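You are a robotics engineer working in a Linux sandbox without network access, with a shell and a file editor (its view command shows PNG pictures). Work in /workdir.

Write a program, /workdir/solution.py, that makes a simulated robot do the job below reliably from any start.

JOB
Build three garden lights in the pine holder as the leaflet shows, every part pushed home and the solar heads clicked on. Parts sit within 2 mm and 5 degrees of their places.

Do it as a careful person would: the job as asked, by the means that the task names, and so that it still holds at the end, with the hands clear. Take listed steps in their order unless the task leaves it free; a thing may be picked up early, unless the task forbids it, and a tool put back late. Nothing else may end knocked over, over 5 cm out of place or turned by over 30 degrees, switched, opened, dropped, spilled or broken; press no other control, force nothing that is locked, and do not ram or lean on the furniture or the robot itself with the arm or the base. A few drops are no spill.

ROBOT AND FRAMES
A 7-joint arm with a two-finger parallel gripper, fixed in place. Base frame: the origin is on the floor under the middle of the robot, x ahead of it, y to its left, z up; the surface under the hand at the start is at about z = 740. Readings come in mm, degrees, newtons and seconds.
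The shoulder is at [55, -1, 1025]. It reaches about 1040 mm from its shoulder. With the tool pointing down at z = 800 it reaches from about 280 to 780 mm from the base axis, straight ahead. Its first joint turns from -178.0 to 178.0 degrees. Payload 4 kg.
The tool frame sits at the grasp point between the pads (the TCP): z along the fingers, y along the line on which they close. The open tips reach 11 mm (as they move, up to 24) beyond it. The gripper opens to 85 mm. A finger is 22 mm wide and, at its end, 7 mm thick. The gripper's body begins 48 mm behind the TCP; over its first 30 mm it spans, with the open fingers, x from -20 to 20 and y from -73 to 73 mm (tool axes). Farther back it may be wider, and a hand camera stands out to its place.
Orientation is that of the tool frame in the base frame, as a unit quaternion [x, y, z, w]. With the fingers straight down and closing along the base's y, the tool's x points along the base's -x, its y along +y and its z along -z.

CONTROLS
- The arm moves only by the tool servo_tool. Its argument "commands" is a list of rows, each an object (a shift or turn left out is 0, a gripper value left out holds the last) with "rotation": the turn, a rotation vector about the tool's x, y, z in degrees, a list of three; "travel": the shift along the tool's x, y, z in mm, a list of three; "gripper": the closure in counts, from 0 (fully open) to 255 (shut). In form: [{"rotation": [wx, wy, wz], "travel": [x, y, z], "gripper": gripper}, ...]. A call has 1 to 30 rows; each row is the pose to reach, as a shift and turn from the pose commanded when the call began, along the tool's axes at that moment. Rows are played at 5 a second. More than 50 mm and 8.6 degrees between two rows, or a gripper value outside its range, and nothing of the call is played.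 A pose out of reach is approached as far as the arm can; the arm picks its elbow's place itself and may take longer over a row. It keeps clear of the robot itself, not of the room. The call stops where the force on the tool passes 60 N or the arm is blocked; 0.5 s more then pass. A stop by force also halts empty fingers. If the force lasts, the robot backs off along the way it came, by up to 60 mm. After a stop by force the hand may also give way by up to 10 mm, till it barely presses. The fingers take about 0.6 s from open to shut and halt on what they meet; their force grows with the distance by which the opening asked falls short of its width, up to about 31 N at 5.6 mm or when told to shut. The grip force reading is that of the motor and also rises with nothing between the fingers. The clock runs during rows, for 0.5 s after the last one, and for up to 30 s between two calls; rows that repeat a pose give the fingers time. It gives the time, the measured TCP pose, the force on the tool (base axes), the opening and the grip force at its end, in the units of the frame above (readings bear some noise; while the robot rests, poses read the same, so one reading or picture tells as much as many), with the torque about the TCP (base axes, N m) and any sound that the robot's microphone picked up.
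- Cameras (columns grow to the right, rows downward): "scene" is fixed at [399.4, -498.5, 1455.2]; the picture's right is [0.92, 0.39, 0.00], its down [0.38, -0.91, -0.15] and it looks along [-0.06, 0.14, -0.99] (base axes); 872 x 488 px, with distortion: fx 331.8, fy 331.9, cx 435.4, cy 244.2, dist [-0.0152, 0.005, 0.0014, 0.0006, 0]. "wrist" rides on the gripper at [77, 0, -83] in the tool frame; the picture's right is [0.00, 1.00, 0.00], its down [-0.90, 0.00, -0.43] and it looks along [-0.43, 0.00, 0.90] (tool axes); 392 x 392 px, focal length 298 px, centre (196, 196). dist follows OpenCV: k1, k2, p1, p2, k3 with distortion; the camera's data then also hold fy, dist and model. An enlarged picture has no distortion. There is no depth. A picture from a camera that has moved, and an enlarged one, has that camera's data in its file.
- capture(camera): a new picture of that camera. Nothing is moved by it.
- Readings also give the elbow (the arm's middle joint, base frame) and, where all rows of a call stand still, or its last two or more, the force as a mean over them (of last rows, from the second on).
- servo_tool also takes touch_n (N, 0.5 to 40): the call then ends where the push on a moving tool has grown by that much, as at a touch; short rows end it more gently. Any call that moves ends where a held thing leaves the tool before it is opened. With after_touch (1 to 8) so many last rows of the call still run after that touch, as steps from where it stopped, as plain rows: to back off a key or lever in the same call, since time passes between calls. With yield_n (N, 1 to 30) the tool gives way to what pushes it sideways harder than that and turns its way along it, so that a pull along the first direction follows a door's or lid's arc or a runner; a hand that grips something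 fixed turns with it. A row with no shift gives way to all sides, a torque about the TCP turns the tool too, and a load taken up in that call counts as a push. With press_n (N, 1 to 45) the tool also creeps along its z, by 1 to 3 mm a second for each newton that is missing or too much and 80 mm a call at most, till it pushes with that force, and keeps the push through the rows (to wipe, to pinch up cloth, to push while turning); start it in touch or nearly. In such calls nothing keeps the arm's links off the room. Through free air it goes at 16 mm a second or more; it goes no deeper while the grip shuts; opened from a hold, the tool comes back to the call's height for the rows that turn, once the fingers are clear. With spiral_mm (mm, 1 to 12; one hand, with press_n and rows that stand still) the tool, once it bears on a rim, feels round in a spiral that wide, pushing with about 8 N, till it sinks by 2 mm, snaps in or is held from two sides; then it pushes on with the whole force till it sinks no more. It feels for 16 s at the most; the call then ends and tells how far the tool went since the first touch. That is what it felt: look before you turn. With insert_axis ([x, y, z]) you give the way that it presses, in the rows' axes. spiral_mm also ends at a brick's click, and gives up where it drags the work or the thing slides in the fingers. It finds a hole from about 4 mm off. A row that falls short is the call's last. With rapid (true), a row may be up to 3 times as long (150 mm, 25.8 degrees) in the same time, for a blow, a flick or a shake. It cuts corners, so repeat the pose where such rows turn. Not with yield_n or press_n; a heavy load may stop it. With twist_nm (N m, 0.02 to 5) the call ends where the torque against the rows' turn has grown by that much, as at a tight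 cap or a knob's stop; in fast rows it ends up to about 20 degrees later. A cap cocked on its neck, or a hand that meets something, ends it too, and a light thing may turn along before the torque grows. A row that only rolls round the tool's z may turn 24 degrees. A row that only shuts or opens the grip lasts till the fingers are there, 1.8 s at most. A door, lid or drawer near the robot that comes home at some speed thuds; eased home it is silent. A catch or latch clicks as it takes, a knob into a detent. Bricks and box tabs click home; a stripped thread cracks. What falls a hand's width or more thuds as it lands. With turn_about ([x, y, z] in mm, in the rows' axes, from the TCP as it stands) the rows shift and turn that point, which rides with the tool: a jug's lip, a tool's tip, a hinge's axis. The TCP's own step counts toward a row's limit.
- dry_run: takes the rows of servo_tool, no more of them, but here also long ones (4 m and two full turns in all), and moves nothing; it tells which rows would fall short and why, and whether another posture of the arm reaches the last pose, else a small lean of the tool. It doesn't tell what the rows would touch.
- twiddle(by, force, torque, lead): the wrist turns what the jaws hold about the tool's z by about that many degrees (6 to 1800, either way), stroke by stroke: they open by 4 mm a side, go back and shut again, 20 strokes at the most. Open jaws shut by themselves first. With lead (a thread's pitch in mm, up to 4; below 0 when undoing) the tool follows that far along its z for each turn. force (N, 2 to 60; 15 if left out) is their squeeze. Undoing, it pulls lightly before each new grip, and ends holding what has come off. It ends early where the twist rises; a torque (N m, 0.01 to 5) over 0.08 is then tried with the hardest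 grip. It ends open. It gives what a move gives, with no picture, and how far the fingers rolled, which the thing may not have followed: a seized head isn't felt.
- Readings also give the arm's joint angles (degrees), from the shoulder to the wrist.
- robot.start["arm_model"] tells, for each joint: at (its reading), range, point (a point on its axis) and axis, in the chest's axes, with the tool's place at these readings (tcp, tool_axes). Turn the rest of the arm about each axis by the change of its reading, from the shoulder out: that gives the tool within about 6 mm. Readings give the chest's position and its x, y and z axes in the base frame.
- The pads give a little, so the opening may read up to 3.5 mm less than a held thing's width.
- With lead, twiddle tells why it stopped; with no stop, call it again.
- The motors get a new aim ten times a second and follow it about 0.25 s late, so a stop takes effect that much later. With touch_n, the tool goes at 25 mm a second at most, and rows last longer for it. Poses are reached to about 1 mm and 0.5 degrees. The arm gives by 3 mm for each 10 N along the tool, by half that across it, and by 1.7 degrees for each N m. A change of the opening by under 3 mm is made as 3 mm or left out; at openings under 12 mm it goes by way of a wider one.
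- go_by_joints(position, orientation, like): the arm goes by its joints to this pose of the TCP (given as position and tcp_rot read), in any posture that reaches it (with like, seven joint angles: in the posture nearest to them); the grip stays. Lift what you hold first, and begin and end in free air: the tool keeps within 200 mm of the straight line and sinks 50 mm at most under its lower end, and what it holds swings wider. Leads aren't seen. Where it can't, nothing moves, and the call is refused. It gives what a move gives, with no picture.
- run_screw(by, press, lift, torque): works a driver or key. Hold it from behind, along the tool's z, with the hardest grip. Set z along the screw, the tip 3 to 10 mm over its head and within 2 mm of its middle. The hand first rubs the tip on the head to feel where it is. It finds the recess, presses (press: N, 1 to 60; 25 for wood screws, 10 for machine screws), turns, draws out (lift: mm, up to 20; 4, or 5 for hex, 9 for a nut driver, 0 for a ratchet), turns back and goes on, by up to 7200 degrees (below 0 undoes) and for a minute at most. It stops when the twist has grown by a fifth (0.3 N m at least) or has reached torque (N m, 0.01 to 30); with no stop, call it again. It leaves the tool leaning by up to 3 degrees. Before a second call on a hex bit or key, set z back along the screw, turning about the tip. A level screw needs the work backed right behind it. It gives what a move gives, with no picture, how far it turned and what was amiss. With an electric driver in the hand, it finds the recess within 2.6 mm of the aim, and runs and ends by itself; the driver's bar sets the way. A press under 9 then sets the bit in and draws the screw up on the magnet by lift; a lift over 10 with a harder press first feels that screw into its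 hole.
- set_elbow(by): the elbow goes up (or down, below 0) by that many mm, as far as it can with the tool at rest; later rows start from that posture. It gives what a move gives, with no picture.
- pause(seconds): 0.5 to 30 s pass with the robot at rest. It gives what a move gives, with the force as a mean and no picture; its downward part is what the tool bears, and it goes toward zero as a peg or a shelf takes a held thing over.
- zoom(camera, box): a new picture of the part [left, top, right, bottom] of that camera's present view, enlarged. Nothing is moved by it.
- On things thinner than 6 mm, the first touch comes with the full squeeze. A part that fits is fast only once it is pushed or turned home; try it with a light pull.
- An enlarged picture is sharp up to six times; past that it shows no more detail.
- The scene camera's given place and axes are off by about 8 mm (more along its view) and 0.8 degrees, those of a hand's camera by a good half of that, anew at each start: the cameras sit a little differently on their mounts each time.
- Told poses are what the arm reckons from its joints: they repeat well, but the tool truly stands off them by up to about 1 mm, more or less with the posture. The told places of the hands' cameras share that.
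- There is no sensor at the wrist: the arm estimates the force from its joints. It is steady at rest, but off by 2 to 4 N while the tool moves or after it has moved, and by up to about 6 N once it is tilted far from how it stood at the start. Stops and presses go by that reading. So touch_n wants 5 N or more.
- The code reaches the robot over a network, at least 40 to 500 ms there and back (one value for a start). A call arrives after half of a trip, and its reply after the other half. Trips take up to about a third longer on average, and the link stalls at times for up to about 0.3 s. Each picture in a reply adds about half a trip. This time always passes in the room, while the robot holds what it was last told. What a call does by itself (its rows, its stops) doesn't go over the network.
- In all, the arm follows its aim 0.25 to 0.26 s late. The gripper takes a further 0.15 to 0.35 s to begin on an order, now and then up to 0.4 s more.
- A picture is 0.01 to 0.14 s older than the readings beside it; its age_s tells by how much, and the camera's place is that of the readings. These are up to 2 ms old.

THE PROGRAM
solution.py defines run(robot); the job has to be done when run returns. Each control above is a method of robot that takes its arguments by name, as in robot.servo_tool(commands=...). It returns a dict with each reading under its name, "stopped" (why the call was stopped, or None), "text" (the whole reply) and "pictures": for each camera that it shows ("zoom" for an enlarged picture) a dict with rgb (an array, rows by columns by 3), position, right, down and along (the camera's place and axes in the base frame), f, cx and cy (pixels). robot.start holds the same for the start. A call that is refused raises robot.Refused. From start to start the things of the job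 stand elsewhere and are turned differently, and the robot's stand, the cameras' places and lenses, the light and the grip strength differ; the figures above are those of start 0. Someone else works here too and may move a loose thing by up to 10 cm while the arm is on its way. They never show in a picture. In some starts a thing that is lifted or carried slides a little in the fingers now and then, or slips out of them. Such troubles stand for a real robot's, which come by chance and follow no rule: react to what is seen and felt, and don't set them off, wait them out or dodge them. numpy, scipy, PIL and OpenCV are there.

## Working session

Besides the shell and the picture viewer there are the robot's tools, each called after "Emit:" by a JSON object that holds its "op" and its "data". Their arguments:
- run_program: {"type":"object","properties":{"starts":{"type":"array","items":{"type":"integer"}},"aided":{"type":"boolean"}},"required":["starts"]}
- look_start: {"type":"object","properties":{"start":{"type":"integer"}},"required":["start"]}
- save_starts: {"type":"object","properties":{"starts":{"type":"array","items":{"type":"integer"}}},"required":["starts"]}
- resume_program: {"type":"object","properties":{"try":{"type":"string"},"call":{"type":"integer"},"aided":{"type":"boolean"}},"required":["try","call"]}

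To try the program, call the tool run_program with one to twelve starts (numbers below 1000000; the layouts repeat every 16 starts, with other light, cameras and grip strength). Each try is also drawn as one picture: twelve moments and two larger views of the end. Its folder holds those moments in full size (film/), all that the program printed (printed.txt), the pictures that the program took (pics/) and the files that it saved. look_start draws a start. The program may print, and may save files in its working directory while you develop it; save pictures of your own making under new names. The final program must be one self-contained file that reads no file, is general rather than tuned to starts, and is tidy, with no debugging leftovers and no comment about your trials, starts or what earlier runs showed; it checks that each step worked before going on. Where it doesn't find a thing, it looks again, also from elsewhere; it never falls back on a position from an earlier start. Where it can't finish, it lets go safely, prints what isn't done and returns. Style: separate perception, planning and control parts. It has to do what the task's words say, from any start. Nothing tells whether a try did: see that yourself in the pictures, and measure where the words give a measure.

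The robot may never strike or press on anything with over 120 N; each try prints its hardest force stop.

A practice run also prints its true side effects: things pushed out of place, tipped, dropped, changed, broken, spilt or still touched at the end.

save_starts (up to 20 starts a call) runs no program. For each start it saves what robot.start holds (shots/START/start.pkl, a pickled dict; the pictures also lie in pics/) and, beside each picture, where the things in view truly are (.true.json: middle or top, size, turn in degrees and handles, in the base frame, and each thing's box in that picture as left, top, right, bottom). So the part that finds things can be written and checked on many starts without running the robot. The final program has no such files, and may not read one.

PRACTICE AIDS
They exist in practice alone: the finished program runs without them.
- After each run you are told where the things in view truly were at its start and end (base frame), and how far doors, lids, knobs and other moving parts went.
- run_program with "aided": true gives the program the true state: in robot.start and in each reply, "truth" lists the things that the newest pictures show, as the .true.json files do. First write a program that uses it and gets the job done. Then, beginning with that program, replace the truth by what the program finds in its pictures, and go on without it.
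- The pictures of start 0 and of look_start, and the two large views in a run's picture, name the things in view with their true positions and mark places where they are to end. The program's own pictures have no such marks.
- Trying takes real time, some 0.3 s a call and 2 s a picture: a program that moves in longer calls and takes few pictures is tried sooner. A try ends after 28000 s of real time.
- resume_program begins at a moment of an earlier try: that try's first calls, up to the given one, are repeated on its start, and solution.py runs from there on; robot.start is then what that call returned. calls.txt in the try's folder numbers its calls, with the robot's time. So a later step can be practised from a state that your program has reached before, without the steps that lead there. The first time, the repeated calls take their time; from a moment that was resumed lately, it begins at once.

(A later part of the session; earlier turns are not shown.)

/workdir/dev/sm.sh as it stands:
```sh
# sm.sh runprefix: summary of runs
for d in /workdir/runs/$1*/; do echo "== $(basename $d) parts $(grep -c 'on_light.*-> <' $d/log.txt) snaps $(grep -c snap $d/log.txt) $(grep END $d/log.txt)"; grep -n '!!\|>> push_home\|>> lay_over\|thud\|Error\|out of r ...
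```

Emit:
{"op": "run_program", "data": {"starts": [61,62,63,64,65,66,67,68,69,70,71,72], "aided": true}}

```text
start 61: the program ran to its end; ended at 1063 s after 700 calls; force stops 0; side effects: none; picture: runs/019_start61/film.png
truly, at the start (base frame, mm): ground spike middle [529.0, -71.0, 773.0], turned -137.0 degrees; steel stem middle [624.0, -175.0, 802.0], turned -137.0 degrees; reflector base middle [226.0, -481.0, 777.0], turned 102.0 degrees; ribbed lens middle [-1.0, -727.0, 762.0], turned 107.0 degrees; ground spike middle [477.0, -119.0, 773.0], turned -137.0 degrees; steel stem middle [572.0, -222.0, 802.0], turned -137.0 degrees; reflector base middle [331.0, -734.0, 777.0], turned 46.0 degrees; ribbed lens middle [180.0, -391.0, 762.0], turned 143.0 degrees; ground spike middle [425.0, -166.0, 773.0], turned -137.0 degrees; steel stem middle [520.0, -270.0, 802.0], turned -137.0 degrees; reflector base middle [7.0, -592.0, 777.0], turned -155.0 degrees; ribbed lens middle [326.0, -618.0, 762.0], turned -45.0 degrees; solar head middle [408.0, -568.0, 750.0], turned 68.0 degrees; solar head middle [-126.0, -709.0, 750.0], turned 129.0 degrees; solar head middle [95.0, -453.0, 750.0], turned 108.0 degrees
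truly, at the end (base frame, mm): ground spike middle [244.0, -540.0, 794.0], turned 46.0 degrees; steel stem middle [244.0, -540.0, 870.0], turned 163.0 degrees; reflector base middle [401.0, -385.0, 935.0], turned -123.0 degrees; ribbed lens middle [244.0, -540.0, 963.0], turned 122.0 degrees; ground spike middle [321.0, -463.0, 794.0], turned 7.0 degrees; steel stem middle [321.0, -463.0, 870.0], turned 177.0 degrees; reflector base middle [244.0, -540.0, 935.0], turned 31.0 degrees; ribbed lens middle [401.0, -385.0, 963.0], turned 174.0 degrees; ground spike middle [401.0, -385.0, 794.0], turned 13.0 degrees; steel stem middle [401.0, -385.0, 870.0], turned -151.0 degrees; reflector base middle [321.0, -463.0, 935.0], turned -125.0 degrees; ribbed lens middle [321.0, -463.0, 963.0], turned -45.0 degrees; solar head middle [401.0, -385.0, 990.0], turned 44.0 degrees; solar head middle [244.0, -540.0, 990.0], turned -135.0 degrees; solar head middle [321.0, -463.0, 990.0], turned -135.0 degrees
The lights are built.

start 62: the program ran to its end; ended at 1128 s after 798 calls; force stops 0; side effects: none; picture: runs/019_start62/film.png
truly, at the start (base frame, mm): ground spike middle [701.0, 3.0, 773.0], turned -153.0 degrees; steel stem middle [766.0, -121.0, 802.0], turned -153.0 degrees; reflector base middle [481.0, -607.0, 777.0], turned -27.0 degrees; ribbed lens middle [100.0, -615.0, 762.0], turned -119.0 degrees; ground spike middle [639.0, -29.0, 773.0], turned -153.0 degrees; steel stem middle [704.0, -154.0, 802.0], turned -153.0 degrees; reflector base middle [383.0, -315.0, 777.0], turned -32.0 degrees; ribbed lens middle [294.0, -273.0, 762.0], turned 6.0 degrees; ground spike middle [577.0, -61.0, 773.0], turned -153.0 degrees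; steel stem middle [642.0, -186.0, 802.0], turned -153.0 degrees; reflector base middle [168.0, -708.0, 777.0], turned -136.0 degrees; ribbed lens middle [224.0, -442.0, 762.0], turned -39.0 degrees; solar head middle [93.0, -442.0, 750.0], turned -28.0 degrees; solar head middle [64.0, -705.0, 750.0], turned 127.0 degrees; solar head middle [176.0, -329.0, 750.0], turned 163.0 degrees; dish block middle [389.0, -606.0, 751.0], turned -157.0 degrees
truly, at the end (base frame, mm): ground spike middle [350.0, -434.0, 794.0], turned 31.0 degrees; steel stem middle [506.0, -278.0, 870.0], turned -167.0 degrees; reflector base middle [350.0, -434.0, 935.0], turned -16.0 degrees; ribbed lens middle [506.0, -279.0, 964.0], turned -59.0 degrees; ground spike middle [428.0, -357.0, 794.0], turned 56.0 degrees; steel stem middle [350.0, -434.0, 870.0], turned 160.0 degrees; reflector base middle [506.0, -278.0, 935.0], turned -19.0 degrees; ribbed lens middle [428.0, -357.0, 963.0], turned 3.0 degrees; ground spike middle [506.0, -278.0, 794.0], turned 79.0 degrees; steel stem middle [428.0, -357.0, 870.0], turned 175.0 degrees; reflector base middle [428.0, -357.0, 935.0], turned -109.0 degrees; ribbed lens middle [351.0, -434.0, 963.0], turned -44.0 degrees; solar head middle [428.0, -358.0, 990.0], turned 45.0 degrees; solar head middle [351.0, -434.0, 990.0], turned -135.0 degrees; solar head middle [506.0, -279.0, 990.0], turned -135.0 degrees
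The lights are built.

start 63: the program ran to its end; ended at 990 s after 716 calls; force stops 0; side effects: none; picture: runs/019_start63/film.png
truly, at the start (base frame, mm): ground spike middle [400.0, 231.0, 773.0], turned -71.0 degrees; steel stem middle [532.0, 277.0, 802.0], turned -71.0 degrees; reflector base middle [450.0, -459.0, 777.0], turned -55.0 degrees; ribbed lens middle [373.0, -324.0, 762.0], turned -7.0 degrees; ground spike middle [423.0, 165.0, 773.0], turned -71.0 degrees; steel stem middle [556.0, 211.0, 802.0], turned -71.0 degrees; reflector base middle [474.0, -217.0, 777.0], turned 38.0 degrees; ribbed lens middle [377.0, -201.0, 762.0], turned 138.0 degrees; ground spike middle [447.0, 99.0, 773.0], turned -71.0 degrees; steel stem middle [579.0, 145.0, 802.0], turned -71.0 degrees; reflector base middle [729.0, -459.0, 777.0], turned -120.0 degrees; ribbed lens middle [493.0, -297.0, 762.0], turned 79.0 degrees; solar head middle [518.0, -613.0, 750.0], turned -68.0 degrees; solar head middle [648.0, -162.0, 750.0], turned -124.0 degrees; solar head middle [755.0, -346.0, 750.0], turned 47.0 degrees; parts board middle [476.0, 183.0, 756.0], turned -71.0 degrees
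truly, at the end (base frame, mm): ground spike middle [555.0, -40.0, 794.0], turned 9.0 degrees; steel stem middle [555.0, -260.0, 870.0], turned -144.0 degrees; reflector base middle [555.0, -150.0, 935.0], turned -23.0 degrees; ribbed lens middle [555.0, -150.0, 963.0], turned 25.0 degrees; steel stem middle [555.0, -40.0, 870.0], turned -101.0 degrees; reflector base middle [555.0, -40.0, 935.0], turned 24.0 degrees; ribbed lens middle [555.0, -259.0, 963.0], turned 137.0 degrees; ground spike middle [555.0, -150.0, 794.0], turned -10.0 degrees; steel stem middle [555.0, -150.0, 870.0], turned -68.0 degrees; reflector base middle [555.0, -259.0, 935.0], turned -136.0 degrees; ribbed lens middle [555.0, -40.0, 963.0], turned -174.0 degrees; solar head middle [555.0, -150.0, 990.0], turned -90.0 degrees; solar head middle [555.0, -40.0, 990.0], turned -90.0 degrees; solar head middle [555.0, -259.0, 990.0], turned 91.0 degrees
The lights are built.

start 64: the program ran to its end; ended at 738 s after 465 calls; force stops 0; side effects: none; picture: runs/019_start64/film.png
truly, at the start (base frame, mm): ground spike middle [599.0, -77.0, 773.0], turned -121.0 degrees; steel stem middle [720.0, -149.0, 802.0], turned -121.0 degrees; reflector base middle [213.0, -381.0, 777.0], turned 116.0 degrees; ribbed lens middle [137.0, -705.0, 762.0], turned 10.0 degrees; ground spike middle [563.0, -137.0, 773.0], turned -121.0 degrees; steel stem middle [684.0, -209.0, 802.0], turned -121.0 degrees; reflector base middle [70.0, -815.0, 777.0], turned -115.0 degrees; ribbed lens middle [314.0, -446.0, 762.0], turned -133.0 degrees; ground spike middle [527.0, -197.0, 773.0], turned -121.0 degrees; steel stem middle [648.0, -270.0, 802.0], turned -121.0 degrees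; reflector base middle [425.0, -699.0, 777.0], turned 94.0 degrees; ribbed lens middle [139.0, -522.0, 762.0], turned 150.0 degrees; solar head middle [419.0, -289.0, 750.0], turned -151.0 degrees; solar head middle [-57.0, -720.0, 750.0], turned -79.0 degrees; solar head middle [65.0, -609.0, 750.0], turned 93.0 degrees; parts board middle [611.0, -166.0, 756.0], turned -121.0 degrees
truly, at the end (base frame, mm): ground spike middle [470.0, -385.0, 794.0], turned -58.0 degrees; steel stem middle [315.0, -541.0, 870.0], turned 179.0 degrees; reflector base middle [471.0, -385.0, 935.0], turned 146.0 degrees; ribbed lens middle [137.0, -705.0, 762.0], turned 10.0 degrees; ground spike middle [393.0, -462.0, 794.0], turned -77.0 degrees; steel stem middle [393.0, -462.0, 870.0], turned 179.0 degrees; reflector base middle [131.0, -785.0, 764.0], turned -38.0 degrees; ribbed lens middle [314.0, -446.0, 762.0], turned -133.0 degrees; ground spike middle [315.0, -541.0, 794.0], turned 124.0 degrees; steel stem middle [471.0, -385.0, 870.0], turned -136.0 degrees; reflector base middle [393.0, -463.0, 935.0], turned 109.0 degrees; ribbed lens middle [139.0, -522.0, 762.0], turned 150.0 degrees; solar head middle [419.0, -289.0, 750.0], turned -151.0 degrees; solar head middle [-57.0, -720.0, 750.0], turned -79.0 degrees; solar head middle [65.0, -609.0, 750.0], turned 93.0 degrees
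Setback: the reflector base is not where it was.
Setback: no reflector base can be taken.
Setback: no reflector base can be taken.
Setback: no reflector base can be taken.
Setback: no reflector base can be taken.
Setback: no reflector base can be taken.
Setback: no reflector base can be taken.
Setback: no reflector base can be taken.
Not done: the reflector base of light 1, the ribbed lens of light 1, the solar head of light 1, the ribbed lens of light 2, the solar head of light 2, the ribbed lens of light 3, the solar head of light 3.

start 65: the program ran to its end; ended at 1148 s after 736 calls; force stops 0; side effects: none; picture: runs/019_start65/film.png
truly, at the start (base frame, mm): ground spike middle [61.0, 590.0, 773.0], turned -53.0 degrees; steel stem middle [174.0, 674.0, 802.0], turned -53.0 degrees; reflector base middle [406.0, 143.0, 777.0], turned -137.0 degrees; ribbed lens middle [232.0, 362.0, 762.0], turned -101.0 degrees; ground spike middle [102.0, 534.0, 773.0], turned -53.0 degrees; steel stem middle [215.0, 618.0, 802.0], turned -53.0 degrees; reflector base middle [642.0, 441.0, 777.0], turned -42.0 degrees; ribbed lens middle [475.0, 187.0, 762.0], turned -81.0 degrees; ground spike middle [144.0, 478.0, 773.0], turned -53.0 degrees; steel stem middle [257.0, 562.0, 802.0], turned -53.0 degrees; reflector base middle [887.0, 146.0, 777.0], turned 25.0 degrees; ribbed lens middle [654.0, -94.0, 762.0], turned -54.0 degrees; solar head middle [527.0, 73.0, 750.0], turned 0.0 degrees; solar head middle [396.0, 285.0, 750.0], turned 115.0 degrees; solar head middle [701.0, -8.0, 750.0], turned 107.0 degrees; parts board middle [147.0, 567.0, 756.0], turned -53.0 degrees
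truly, at the end (base frame, mm): ground spike middle [506.0, 279.0, 794.0], turned 114.0 degrees; steel stem middle [351.0, 435.0, 870.0], turned -73.0 degrees; reflector base middle [351.0, 435.0, 935.0], turned -92.0 degrees; ribbed lens middle [428.0, 356.0, 963.0], turned -118.0 degrees; ground spike middle [428.0, 356.0, 794.0], turned 121.0 degrees; steel stem middle [506.0, 279.0, 870.0], turned -100.0 degrees; reflector base middle [506.0, 279.0, 935.0], turned 2.0 degrees; ribbed lens middle [351.0, 435.0, 964.0], turned 54.0 degrees; steel stem middle [428.0, 356.0, 870.0], turned -85.0 degrees; reflector base middle [428.0, 356.0, 935.0], turned 54.0 degrees; ribbed lens middle [506.0, 279.0, 963.0], turned -15.0 degrees; solar head middle [506.0, 279.0, 990.0], turned -45.0 degrees; solar head middle [351.0, 435.0, 990.0], turned 135.0 degrees; solar head middle [428.0, 356.0, 990.0], turned 135.0 degrees
Setback: the reflector base is not where it was.
The lights are built.

start 66: the program ran to its end; ended at 1699 s after 1266 calls; force stops 0; side effects: none; picture: runs/019_start66/film.png
truly, at the start (base frame, mm): ground spike middle [515.0, -60.0, 773.0], turned -122.0 degrees; steel stem middle [635.0, -134.0, 802.0], turned -122.0 degrees; reflector base middle [169.0, -534.0, 777.0], turned 80.0 degrees; ribbed lens middle [191.0, -318.0, 762.0], turned 32.0 degrees; ground spike middle [479.0, -119.0, 773.0], turned -122.0 degrees; steel stem middle [598.0, -193.0, 802.0], turned -122.0 degrees; reflector base middle [409.0, -657.0, 777.0], turned -66.0 degrees; ribbed lens middle [99.0, -414.0, 762.0], turned 20.0 degrees; ground spike middle [442.0, -179.0, 773.0], turned -122.0 degrees; steel stem middle [561.0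, -253.0, 802.0], turned -122.0 degrees; reflector base middle [238.0, -716.0, 777.0], turned 109.0 degrees; ribbed lens middle [-82.0, -606.0, 762.0], turned 149.0 degrees; solar head middle [264.0, -370.0, 750.0], turned -145.0 degrees; solar head middle [34.0, -504.0, 750.0], turned 159.0 degrees; solar head middle [-90.0, -718.0, 750.0], turned -26.0 degrees
truly, at the end (base frame, mm): ground spike middle [322.0, -463.0, 794.0], turned -77.0 degrees; steel stem middle [557.0, -128.0, 802.0], turned -142.0 degrees; reflector base middle [169.0, -534.0, 777.0], turned 80.0 degrees; ribbed lens middle [191.0, -318.0, 762.0], turned 32.0 degrees; ground spike middle [399.0, -385.0, 794.0], turned 168.0 degrees; steel stem middle [506.0, -208.0, 802.0], turned -126.0 degrees; reflector base middle [409.0, -657.0, 777.0], turned -66.0 degrees; ribbed lens middle [99.0, -414.0, 762.0], turned 20.0 degrees; steel stem middle [244.0, -541.0, 870.0], turned -102.0 degrees; reflector base middle [238.0, -716.0, 777.0], turned 109.0 degrees; ribbed lens middle [-82.0, -606.0, 762.0], turned 149.0 degrees; solar head middle [264.0, -370.0, 750.0], turned -145.0 degrees; solar head middle [34.0, -504.0, 750.0], turned 159.0 degrees; solar head middle [-90.0, -718.0, 750.0], turned -26.0 degrees; parts board middle [455.0, -144.0, 756.0], turned -130.0 degrees
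Setback: the steel stem is not where it was.
Setback: the fingers met something beside the steel stem.
Setback: the fingers met something beside the steel stem.
Setback: the fingers met something beside the steel stem.
Setback: the steel stem is not where it was.
Setback: the steel stem is not where it was.
Setback: the steel stem is not between the fingers.
Setback: the steel stem is not between the fingers.
Setback: the steel stem is not where it was.
Setback: the steel stem is not between the fingers.
Setback: the steel stem is not between the fingers.
Not done: the reflector base of light 1, the ribbed lens of light 1, the solar head of light 1, the steel stem of light 2, the reflector base of light 2, the ribbed lens of light 2, the solar head of light 2, the steel stem of light 3, the reflector base of light 3, the ribbed lens of light 3, the solar head of light 3.

start 67: the program ran to its end; ended at 958 s after 699 calls; force stops 0; side effects: none; picture: runs/019_start67/film.png
truly, at the start (base frame, mm): ground spike middle [665.0, -54.0, 773.0], turned -130.0 degrees; steel stem middle [773.0, -143.0, 802.0], turned -130.0 degrees; reflector base middle [306.0, -323.0, 777.0], turned -126.0 degrees; ribbed lens middle [271.0, -460.0, 762.0], turned -127.0 degrees; ground spike middle [620.0, -108.0, 773.0], turned -130.0 degrees; steel stem middle [729.0, -197.0, 802.0], turned -130.0 degrees; reflector base middle [297.0, -784.0, 777.0], turned 73.0 degrees; ribbed lens middle [179.0, -431.0, 762.0], turned -133.0 degrees; ground spike middle [576.0, -162.0, 773.0], turned -130.0 degrees; steel stem middle [684.0, -251.0, 802.0], turned -130.0 degrees; reflector base middle [244.0, -570.0, 777.0], turned 133.0 degrees; ribbed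 lens middle [113.0, -608.0, 762.0], turned 13.0 degrees; solar head middle [549.0, -541.0, 750.0], turned 11.0 degrees; solar head middle [455.0, -589.0, 750.0], turned -29.0 degrees; solar head middle [62.0, -703.0, 750.0], turned 170.0 degrees; parts board middle [663.0, -143.0, 756.0], turned -130.0 degrees
truly, at the end (base frame, mm): ground spike middle [505.0, -350.0, 794.0], turned 75.0 degrees; steel stem middle [505.0, -350.0, 870.0], turned -159.0 degrees; reflector base middle [505.0, -350.0, 935.0], turned -113.0 degrees; ribbed lens middle [505.0, -350.0, 964.0], turned 36.0 degrees; ground spike middle [428.0, -428.0, 794.0], turned 12.0 degrees; steel stem middle [428.0, -428.0, 870.0], turned -158.0 degrees; reflector base middle [350.0, -505.0, 935.0], turned 104.0 degrees; ribbed lens middle [428.0, -428.0, 963.0], turned -102.0 degrees; ground spike middle [350.0, -505.0, 794.0], turned -75.0 degrees; steel stem middle [350.0, -505.0, 870.0], turned -170.0 degrees; reflector base middle [428.0, -428.0, 935.0], turned 147.0 degrees; ribbed lens middle [350.0, -505.0, 963.0], turned 45.0 degrees; solar head middle [428.0, -428.0, 990.0], turned 45.0 degrees; solar head middle [350.0, -505.0, 990.0], turned 45.0 degrees; solar head middle [506.0, -350.0, 990.0], turned -135.0 degrees
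The lights are built.

start 68: the program ran to its end; ended at 1050 s after 708 calls; force stops 0; side effects: none; picture: runs/019_start68/film.png
truly, at the start (base frame, mm): ground spike middle [85.0, 615.0, 773.0], turned -33.0 degrees; steel stem middle [162.0, 732.0, 802.0], turned -33.0 degrees; reflector base middle [615.0, 521.0, 777.0], turned 133.0 degrees; ribbed lens middle [440.0, 318.0, 762.0], turned 176.0 degrees; ground spike middle [144.0, 576.0, 773.0], turned -33.0 degrees; steel stem middle [221.0, 694.0, 802.0], turned -33.0 degrees; reflector base middle [566.0, 213.0, 777.0], turned 133.0 degrees; ribbed lens middle [424.0, 159.0, 762.0], turned 136.0 degrees; ground spike middle [203.0, 538.0, 773.0], turned -33.0 degrees; steel stem middle [279.0, 656.0, 802.0], turned -33.0 degrees; reflector base middle [504.0, 105.0, 777.0], turned 10.0 degrees; ribbed lens middle [811.0, 48.0, 762.0], turned 58.0 degrees; solar head middle [515.0, 438.0, 750.0], turned 8.0 degrees; solar head middle [628.0, 81.0, 750.0], turned 103.0 degrees; solar head middle [666.0, -54.0, 750.0], turned 159.0 degrees; parts board middle [174.0, 623.0, 756.0], turned -33.0 degrees
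truly, at the end (base frame, mm): ground spike middle [385.0, 470.0, 794.0], turned 122.0 degrees; steel stem middle [385.0, 470.0, 870.0], turned -46.0 degrees; reflector base middle [541.0, 315.0, 935.0], turned 119.0 degrees; ribbed lens middle [385.0, 470.0, 964.0], turned -168.0 degrees; ground spike middle [463.0, 392.0, 794.0], turned 119.0 degrees; steel stem middle [463.0, 392.0, 870.0], turned -62.0 degrees; reflector base middle [385.0, 470.0, 935.0], turned -106.0 degrees; ribbed lens middle [463.0, 392.0, 963.0], turned 150.0 degrees; ground spike middle [541.0, 315.0, 794.0], turned 13.0 degrees; steel stem middle [541.0, 315.0, 870.0], turned -76.0 degrees; reflector base middle [463.0, 392.0, 935.0], turned 39.0 degrees; ribbed lens middle [541.0, 315.0, 963.0], turned 104.0 degrees; solar head middle [385.0, 470.0, 990.0], turned 135.0 degrees; solar head middle [541.0, 315.0, 990.0], turned 135.0 degrees; solar head middle [463.0, 392.0, 990.0], turned 135.0 degrees
The lights are built.

start 69: the program ran to its end; ended at 527 s after 375 calls; force stops 0; side effects: none; picture: runs/019_start69/film.png
truly, at the start (base frame, mm): ground spike middle [504.0, 363.0, 773.0], turned -91.0 degrees; steel stem middle [644.0, 360.0, 802.0], turned -91.0 degrees; reflector base middle [824.0, -370.0, 777.0], turned 107.0 degrees; ribbed lens middle [424.0, -227.0, 762.0], turned -75.0 degrees; ground spike middle [502.0, 293.0, 773.0], turned -91.0 degrees; steel stem middle [642.0, 290.0, 802.0], turned -91.0 degrees; reflector base middle [663.0, -121.0, 777.0], turned 126.0 degrees; ribbed lens middle [549.0, -91.0, 762.0], turned 11.0 degrees; ground spike middle [500.0, 223.0, 773.0], turned -91.0 degrees; steel stem middle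 [641.0, 220.0, 802.0], turned -91.0 degrees; reflector base middle [564.0, -322.0, 777.0], turned 12.0 degrees; ribbed lens middle [543.0, -205.0, 762.0], turned -166.0 degrees; solar head middle [423.0, -426.0, 750.0], turned -134.0 degrees; solar head middle [543.0, -527.0, 750.0], turned 91.0 degrees; solar head middle [447.0, -107.0, 750.0], turned 64.0 degrees
truly, at the end (base frame, mm): ground spike middle [605.0, -160.0, 794.0], turned 60.0 degrees; steel stem middle [605.0, -50.0, 870.0], turned -122.0 degrees; reflector base middle [824.0, -370.0, 777.0], turned 107.0 degrees; ribbed lens middle [424.0, -227.0, 762.0], turned -75.0 degrees; ground spike middle [605.0, -50.0, 794.0], turned 55.0 degrees; steel stem middle [714.0, -74.0, 751.0], turned -89.0 degrees; reflector base middle [663.0, -121.0, 777.0], turned 126.0 degrees; ribbed lens middle [549.0, -91.0, 762.0], turned 11.0 degrees; ground spike middle [605.0, 60.0, 794.0], turned -147.0 degrees; steel stem middle [605.0, -160.0, 870.0], turned -122.0 degrees; reflector base middle [564.0, -322.0, 777.0], turned 12.0 degrees; ribbed lens middle [543.0, -205.0, 762.0], turned -166.0 degrees; solar head middle [423.0, -426.0, 750.0], turned -134.0 degrees; solar head middle [543.0, -527.0, 750.0], turned 91.0 degrees; solar head middle [447.0, -107.0, 750.0], turned 64.0 degrees
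Setback: the arm was stopped on its way.
Setback: no steel stem can be taken.
Setback: no steel stem can be taken.
Setback: no steel stem can be taken.
Setback: no steel stem can be taken.
Setback: no steel stem can be taken.
Setback: no steel stem can be taken.
Setback: no steel stem can be taken.
Not done: the reflector base of light 1, the ribbed lens of light 1, the solar head of light 1, the reflector base of light 2, the ribbed lens of light 2, the solar head of light 2, the steel stem of light 3, the reflector base of light 3, the ribbed lens of light 3, the solar head of light 3.

start 70: the program ran to its end; ended at 1106 s after 731 calls; force stops 0; side effects: none; picture: runs/019_start70/film.png
truly, at the start (base frame, mm): ground spike middle [66.0, 584.0, 773.0], turned -16.0 degrees; steel stem middle [104.0, 720.0, 802.0], turned -16.0 degrees; reflector base middle [558.0, 102.0, 777.0], turned -132.0 degrees; ribbed lens middle [517.0, 217.0, 762.0], turned 145.0 degrees; ground spike middle [134.0, 565.0, 773.0], turned -16.0 degrees; steel stem middle [172.0, 701.0, 802.0], turned -16.0 degrees; reflector base middle [436.0, 336.0, 777.0], turned 37.0 degrees; ribbed lens middle [506.0, 50.0, 762.0], turned -35.0 degrees; ground spike middle [201.0, 547.0, 773.0], turned -16.0 degrees; steel stem middle [239.0, 682.0, 802.0], turned -16.0 degrees; reflector base middle [579.0, 11.0, 777.0], turned -144.0 degrees; ribbed lens middle [881.0, 190.0, 762.0], turned 139.0 degrees; solar head middle [655.0, 482.0, 750.0], turned 141.0 degrees; solar head middle [311.0, 326.0, 750.0], turned 175.0 degrees; solar head middle [702.0, -82.0, 750.0], turned 116.0 degrees
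truly, at the end (base frame, mm): ground spike middle [350.0, 505.0, 794.0], turned -114.0 degrees; steel stem middle [350.0, 505.0, 870.0], turned -47.0 degrees; reflector base middle [427.0, 428.0, 935.0], turned -108.0 degrees; ribbed lens middle [351.0, 505.0, 963.0], turned 173.0 degrees; steel stem middle [427.0, 428.0, 870.0], turned -61.0 degrees; reflector base middle [506.0, 349.0, 935.0], turned -68.0 degrees; ribbed lens middle [427.0, 428.0, 963.0], turned 9.0 degrees; ground spike middle [506.0, 349.0, 794.0], turned -152.0 degrees; steel stem middle [506.0, 349.0, 870.0], turned -46.0 degrees; reflector base middle [350.0, 505.0, 935.0], turned -55.0 degrees; ribbed lens middle [506.0, 349.0, 963.0], turned 169.0 degrees; solar head middle [427.0, 428.0, 990.0], turned 136.0 degrees; solar head middle [506.0, 349.0, 990.0], turned 135.0 degrees; solar head middle [351.0, 505.0, 990.0], turned 135.0 degrees
Setback: the arm could not rise.
The lights are built.

start 71: the program ran to its end; ended at 1047 s after 776 calls; force stops 0; side effects: none; picture: runs/019_start71/film.png
truly, at the start (base frame, mm): ground spike middle [552.0, -194.0, 773.0], turned -124.0 degrees; steel stem middle [669.0, -271.0, 802.0], turned -124.0 degrees; reflector base middle [33.0, -841.0, 777.0], turned -105.0 degrees; ribbed lens middle [275.0, -410.0, 762.0], turned 161.0 degrees; ground spike middle [513.0, -252.0, 773.0], turned -124.0 degrees; steel stem middle [631.0, -330.0, 802.0], turned -124.0 degrees; reflector base middle [338.0, -672.0, 777.0], turned 21.0 degrees; ribbed lens middle [171.0, -625.0, 762.0], turned -165.0 degrees; ground spike middle [475.0, -310.0, 773.0], turned -124.0 degrees; steel stem middle [592.0, -388.0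, 802.0], turned -124.0 degrees; reflector base middle [376.0, -863.0, 777.0], turned -92.0 degrees; ribbed lens middle [188.0, -449.0, 762.0], turned 114.0 degrees; solar head middle [68.0, -648.0, 750.0], turned 38.0 degrees; solar head middle [131.0, -705.0, 750.0], turned 134.0 degrees; solar head middle [-45.0, -733.0, 750.0], turned 179.0 degrees
truly, at the end (base frame, mm): ground spike middle [393.0, -533.0, 794.0], turned 106.0 degrees; steel stem middle [393.0, -533.0, 870.0], turned 177.0 degrees; reflector base middle [471.0, -455.0, 935.0], turned -57.0 degrees; ribbed lens middle [393.0, -534.0, 963.0], turned 163.0 degrees; ground spike middle [471.0, -455.0, 794.0], turned 124.0 degrees; steel stem middle [471.0, -455.0, 870.0], turned -137.0 degrees; reflector base middle [315.0, -611.0, 935.0], turned 5.0 degrees; ground spike middle [315.0, -611.0, 794.0], turned 102.0 degrees; steel stem middle [315.0, -611.0, 870.0], turned -167.0 degrees; reflector base middle [393.0, -533.0, 935.0], turned -91.0 degrees; ribbed lens middle [471.0, -455.0, 963.0], turned 147.0 degrees; solar head middle [393.0, -534.0, 990.0], turned 45.0 degrees; solar head middle [471.0, -455.0, 990.0], turned -135.0 degrees; solar head middle [315.0, -611.0, 990.0], turned -135.0 degrees
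Setback: the ribbed lens is not between the fingers.
The lights are built.

start 72: the program ran to its end; ended at 1131 s after 763 calls; force stops 0; side effects: none; picture: runs/019_start72/film.png
truly, at the start (base frame, mm): ground spike middle [546.0, -98.0, 773.0], turned -119.0 degrees; steel stem middle [668.0, -167.0, 802.0], turned -119.0 degrees; reflector base middle [351.0, -289.0, 777.0], turned 68.0 degrees; ribbed lens middle [494.0, -534.0, 762.0], turned -141.0 degrees; ground spike middle [511.0, -159.0, 773.0], turned -119.0 degrees; steel stem middle [634.0, -228.0, 802.0], turned -119.0 degrees; reflector base middle [97.0, -838.0, 777.0], turned 38.0 degrees; ribbed lens middle [236.0, -328.0, 762.0], turned -70.0 degrees; ground spike middle [477.0, -220.0, 773.0], turned -119.0 degrees; steel stem middle [600.0, -289.0, 802.0], turned -119.0 degrees; reflector base middle [213.0, -777.0, 764.0], turned 118.0 degrees; ribbed lens middle [492.0, -743.0, 762.0], turned 154.0 degrees; solar head middle [257.0, -439.0, 750.0], turned 37.0 degrees; solar head middle [76.0, -620.0, 750.0], turned -119.0 degrees; solar head middle [-33.0, -747.0, 750.0], turned -61.0 degrees; parts board middle [560.0, -186.0, 756.0], turned -119.0 degrees
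truly, at the end (base frame, mm): ground spike middle [428.0, -427.0, 794.0], turned 143.0 degrees; steel stem middle [350.0, -505.0, 870.0], turned -177.0 degrees; reflector base middle [506.0, -350.0, 935.0], turned 68.0 degrees; ribbed lens middle [428.0, -427.0, 963.0], turned -143.0 degrees; ground spike middle [350.0, -505.0, 794.0], turned 124.0 degrees; steel stem middle [428.0, -427.0, 870.0], turned -164.0 degrees; reflector base middle [428.0, -427.0, 935.0], turned 82.0 degrees; ribbed lens middle [506.0, -350.0, 963.0], turned -59.0 degrees; ground spike middle [506.0, -349.0, 794.0], turned -58.0 degrees; steel stem middle [506.0, -349.0, 870.0], turned -136.0 degrees; reflector base middle [350.0, -505.0, 935.0], turned -39.0 degrees; ribbed lens middle [350.0, -505.0, 963.0], turned 156.0 degrees; solar head middle [428.0, -427.0, 990.0], turned 45.0 degrees; solar head middle [506.0, -350.0, 990.0], turned -135.0 degrees; solar head middle [350.0, -505.0, 990.0], turned 45.0 degrees
Setback: the solar head is not between the fingers.
The lights are built.
```

```bash
cd /workdir/dev; ./sm.sh 019 120 | uniq -f1 | head -70; grep -n 'loose' ../runs/019_start64/log.txt | tail -1 | cut -c1-500;  grep -n 'loose' ../runs/019_start69/log.txt | tail -1 | cut -c1-700
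```

```text
== 019_start61 parts 15 snaps 3 END real 755 sim 1062.4
== 019_start62 parts 15 snaps 3 END real 872 sim 1128.4
189:>> lay_over 
== 019_start63 parts 15 snaps 3 END real 767 sim 990.4
116:>> lay_over 
== 019_start64 parts 8 snaps 0 END real 513 sim 738.0
401:!! fetch the reflector base is not where it was
471:!! fetch no reflector base can be taken
== 019_start65 parts 15 snaps 3 END real 877 sim 1148.1
417:!! fetch the reflector base is not where it was
== 019_start66 parts 4 snaps 0 END real 1465 sim 1699.2
233:>> lay_over 
296:!! fetch the steel stem is not where it was
454:!! fetch the fingers met something beside the steel stem
874:!! fetch the steel stem is not where it was
1103:!! fetch the steel stem is not between the fingers
1297:!! fetch the steel stem is not where it was
1359:!! fetch the steel stem is not between the fingers
== 019_start67 parts 15 snaps 3 END real 725 sim 957.6
== 019_start68 parts 15 snaps 3 END real 776 sim 1050.0
== 019_start69 parts 5 snaps 0 END real 429 sim 527.3
212:#192 go_by_ t 302.4 [646.8, -72.2, 998.0] the held thing left the tool; the commanded pose is now the  {'heard': 'th
213:!! insert the arm was stopped on its way
333:!! fetch no steel stem can be taken
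== 019_start70 parts 15 snaps 3 END real 818 sim 1105.8
369:!! fetch the arm could not rise
== 019_start71 parts 15 snaps 3 END real 781 sim 1046.8
71:>> lay_over 
681:!! fetch the ribbed lens is not between the fingers
== 019_start72 parts 15 snaps 3 END real 845 sim 1131.1
473:>> lay_over 
825:!! fetch the solar head is not between the fingers
567:   loose <head m[ 419.8 -289.1  749.8] t0.2 y-156> <head m[  64.5 -610.6  749.8] t0.2 y-160> <head m[ -57.8 -721.3  749.9] t0.2 y-139> <lens m[ 139.2 -522.2  762.5] t0.1 y-26> <lens m[ 137.1 -706.1  762.5] t0.1 y68> <base m[ 131.3 -786.6  764.2] t114.3 y-153> <lens m[ 314.8 -447.1  762.5] t0.1 y156>
480:   loose <head m[ 446.9 -108.6  750. ] t0.2 y-119> <base m[ 563.2 -323.   776.9] t0.0 y-87> <base m[ 822.8 -371.7  776.9] t0.2 y119> <head m[ 541.6 -528.3  749.8] t0.3 y-87> <lens m[ 423.3 -227.8  762.4] t0.1 y161> <lens m[ 542.4 -205.1  762.5] t0.0 y-69> <head m[ 421.6 -426.7  750. ] t0.1 y-142> <base m[ 662.5 -121.8  777. ] t0.0 y-39> <lens m[549.  -91.7 762.4] t0.1 y-168> <stem m[716.  -75.4 750.3] t89.9 y-179>
```

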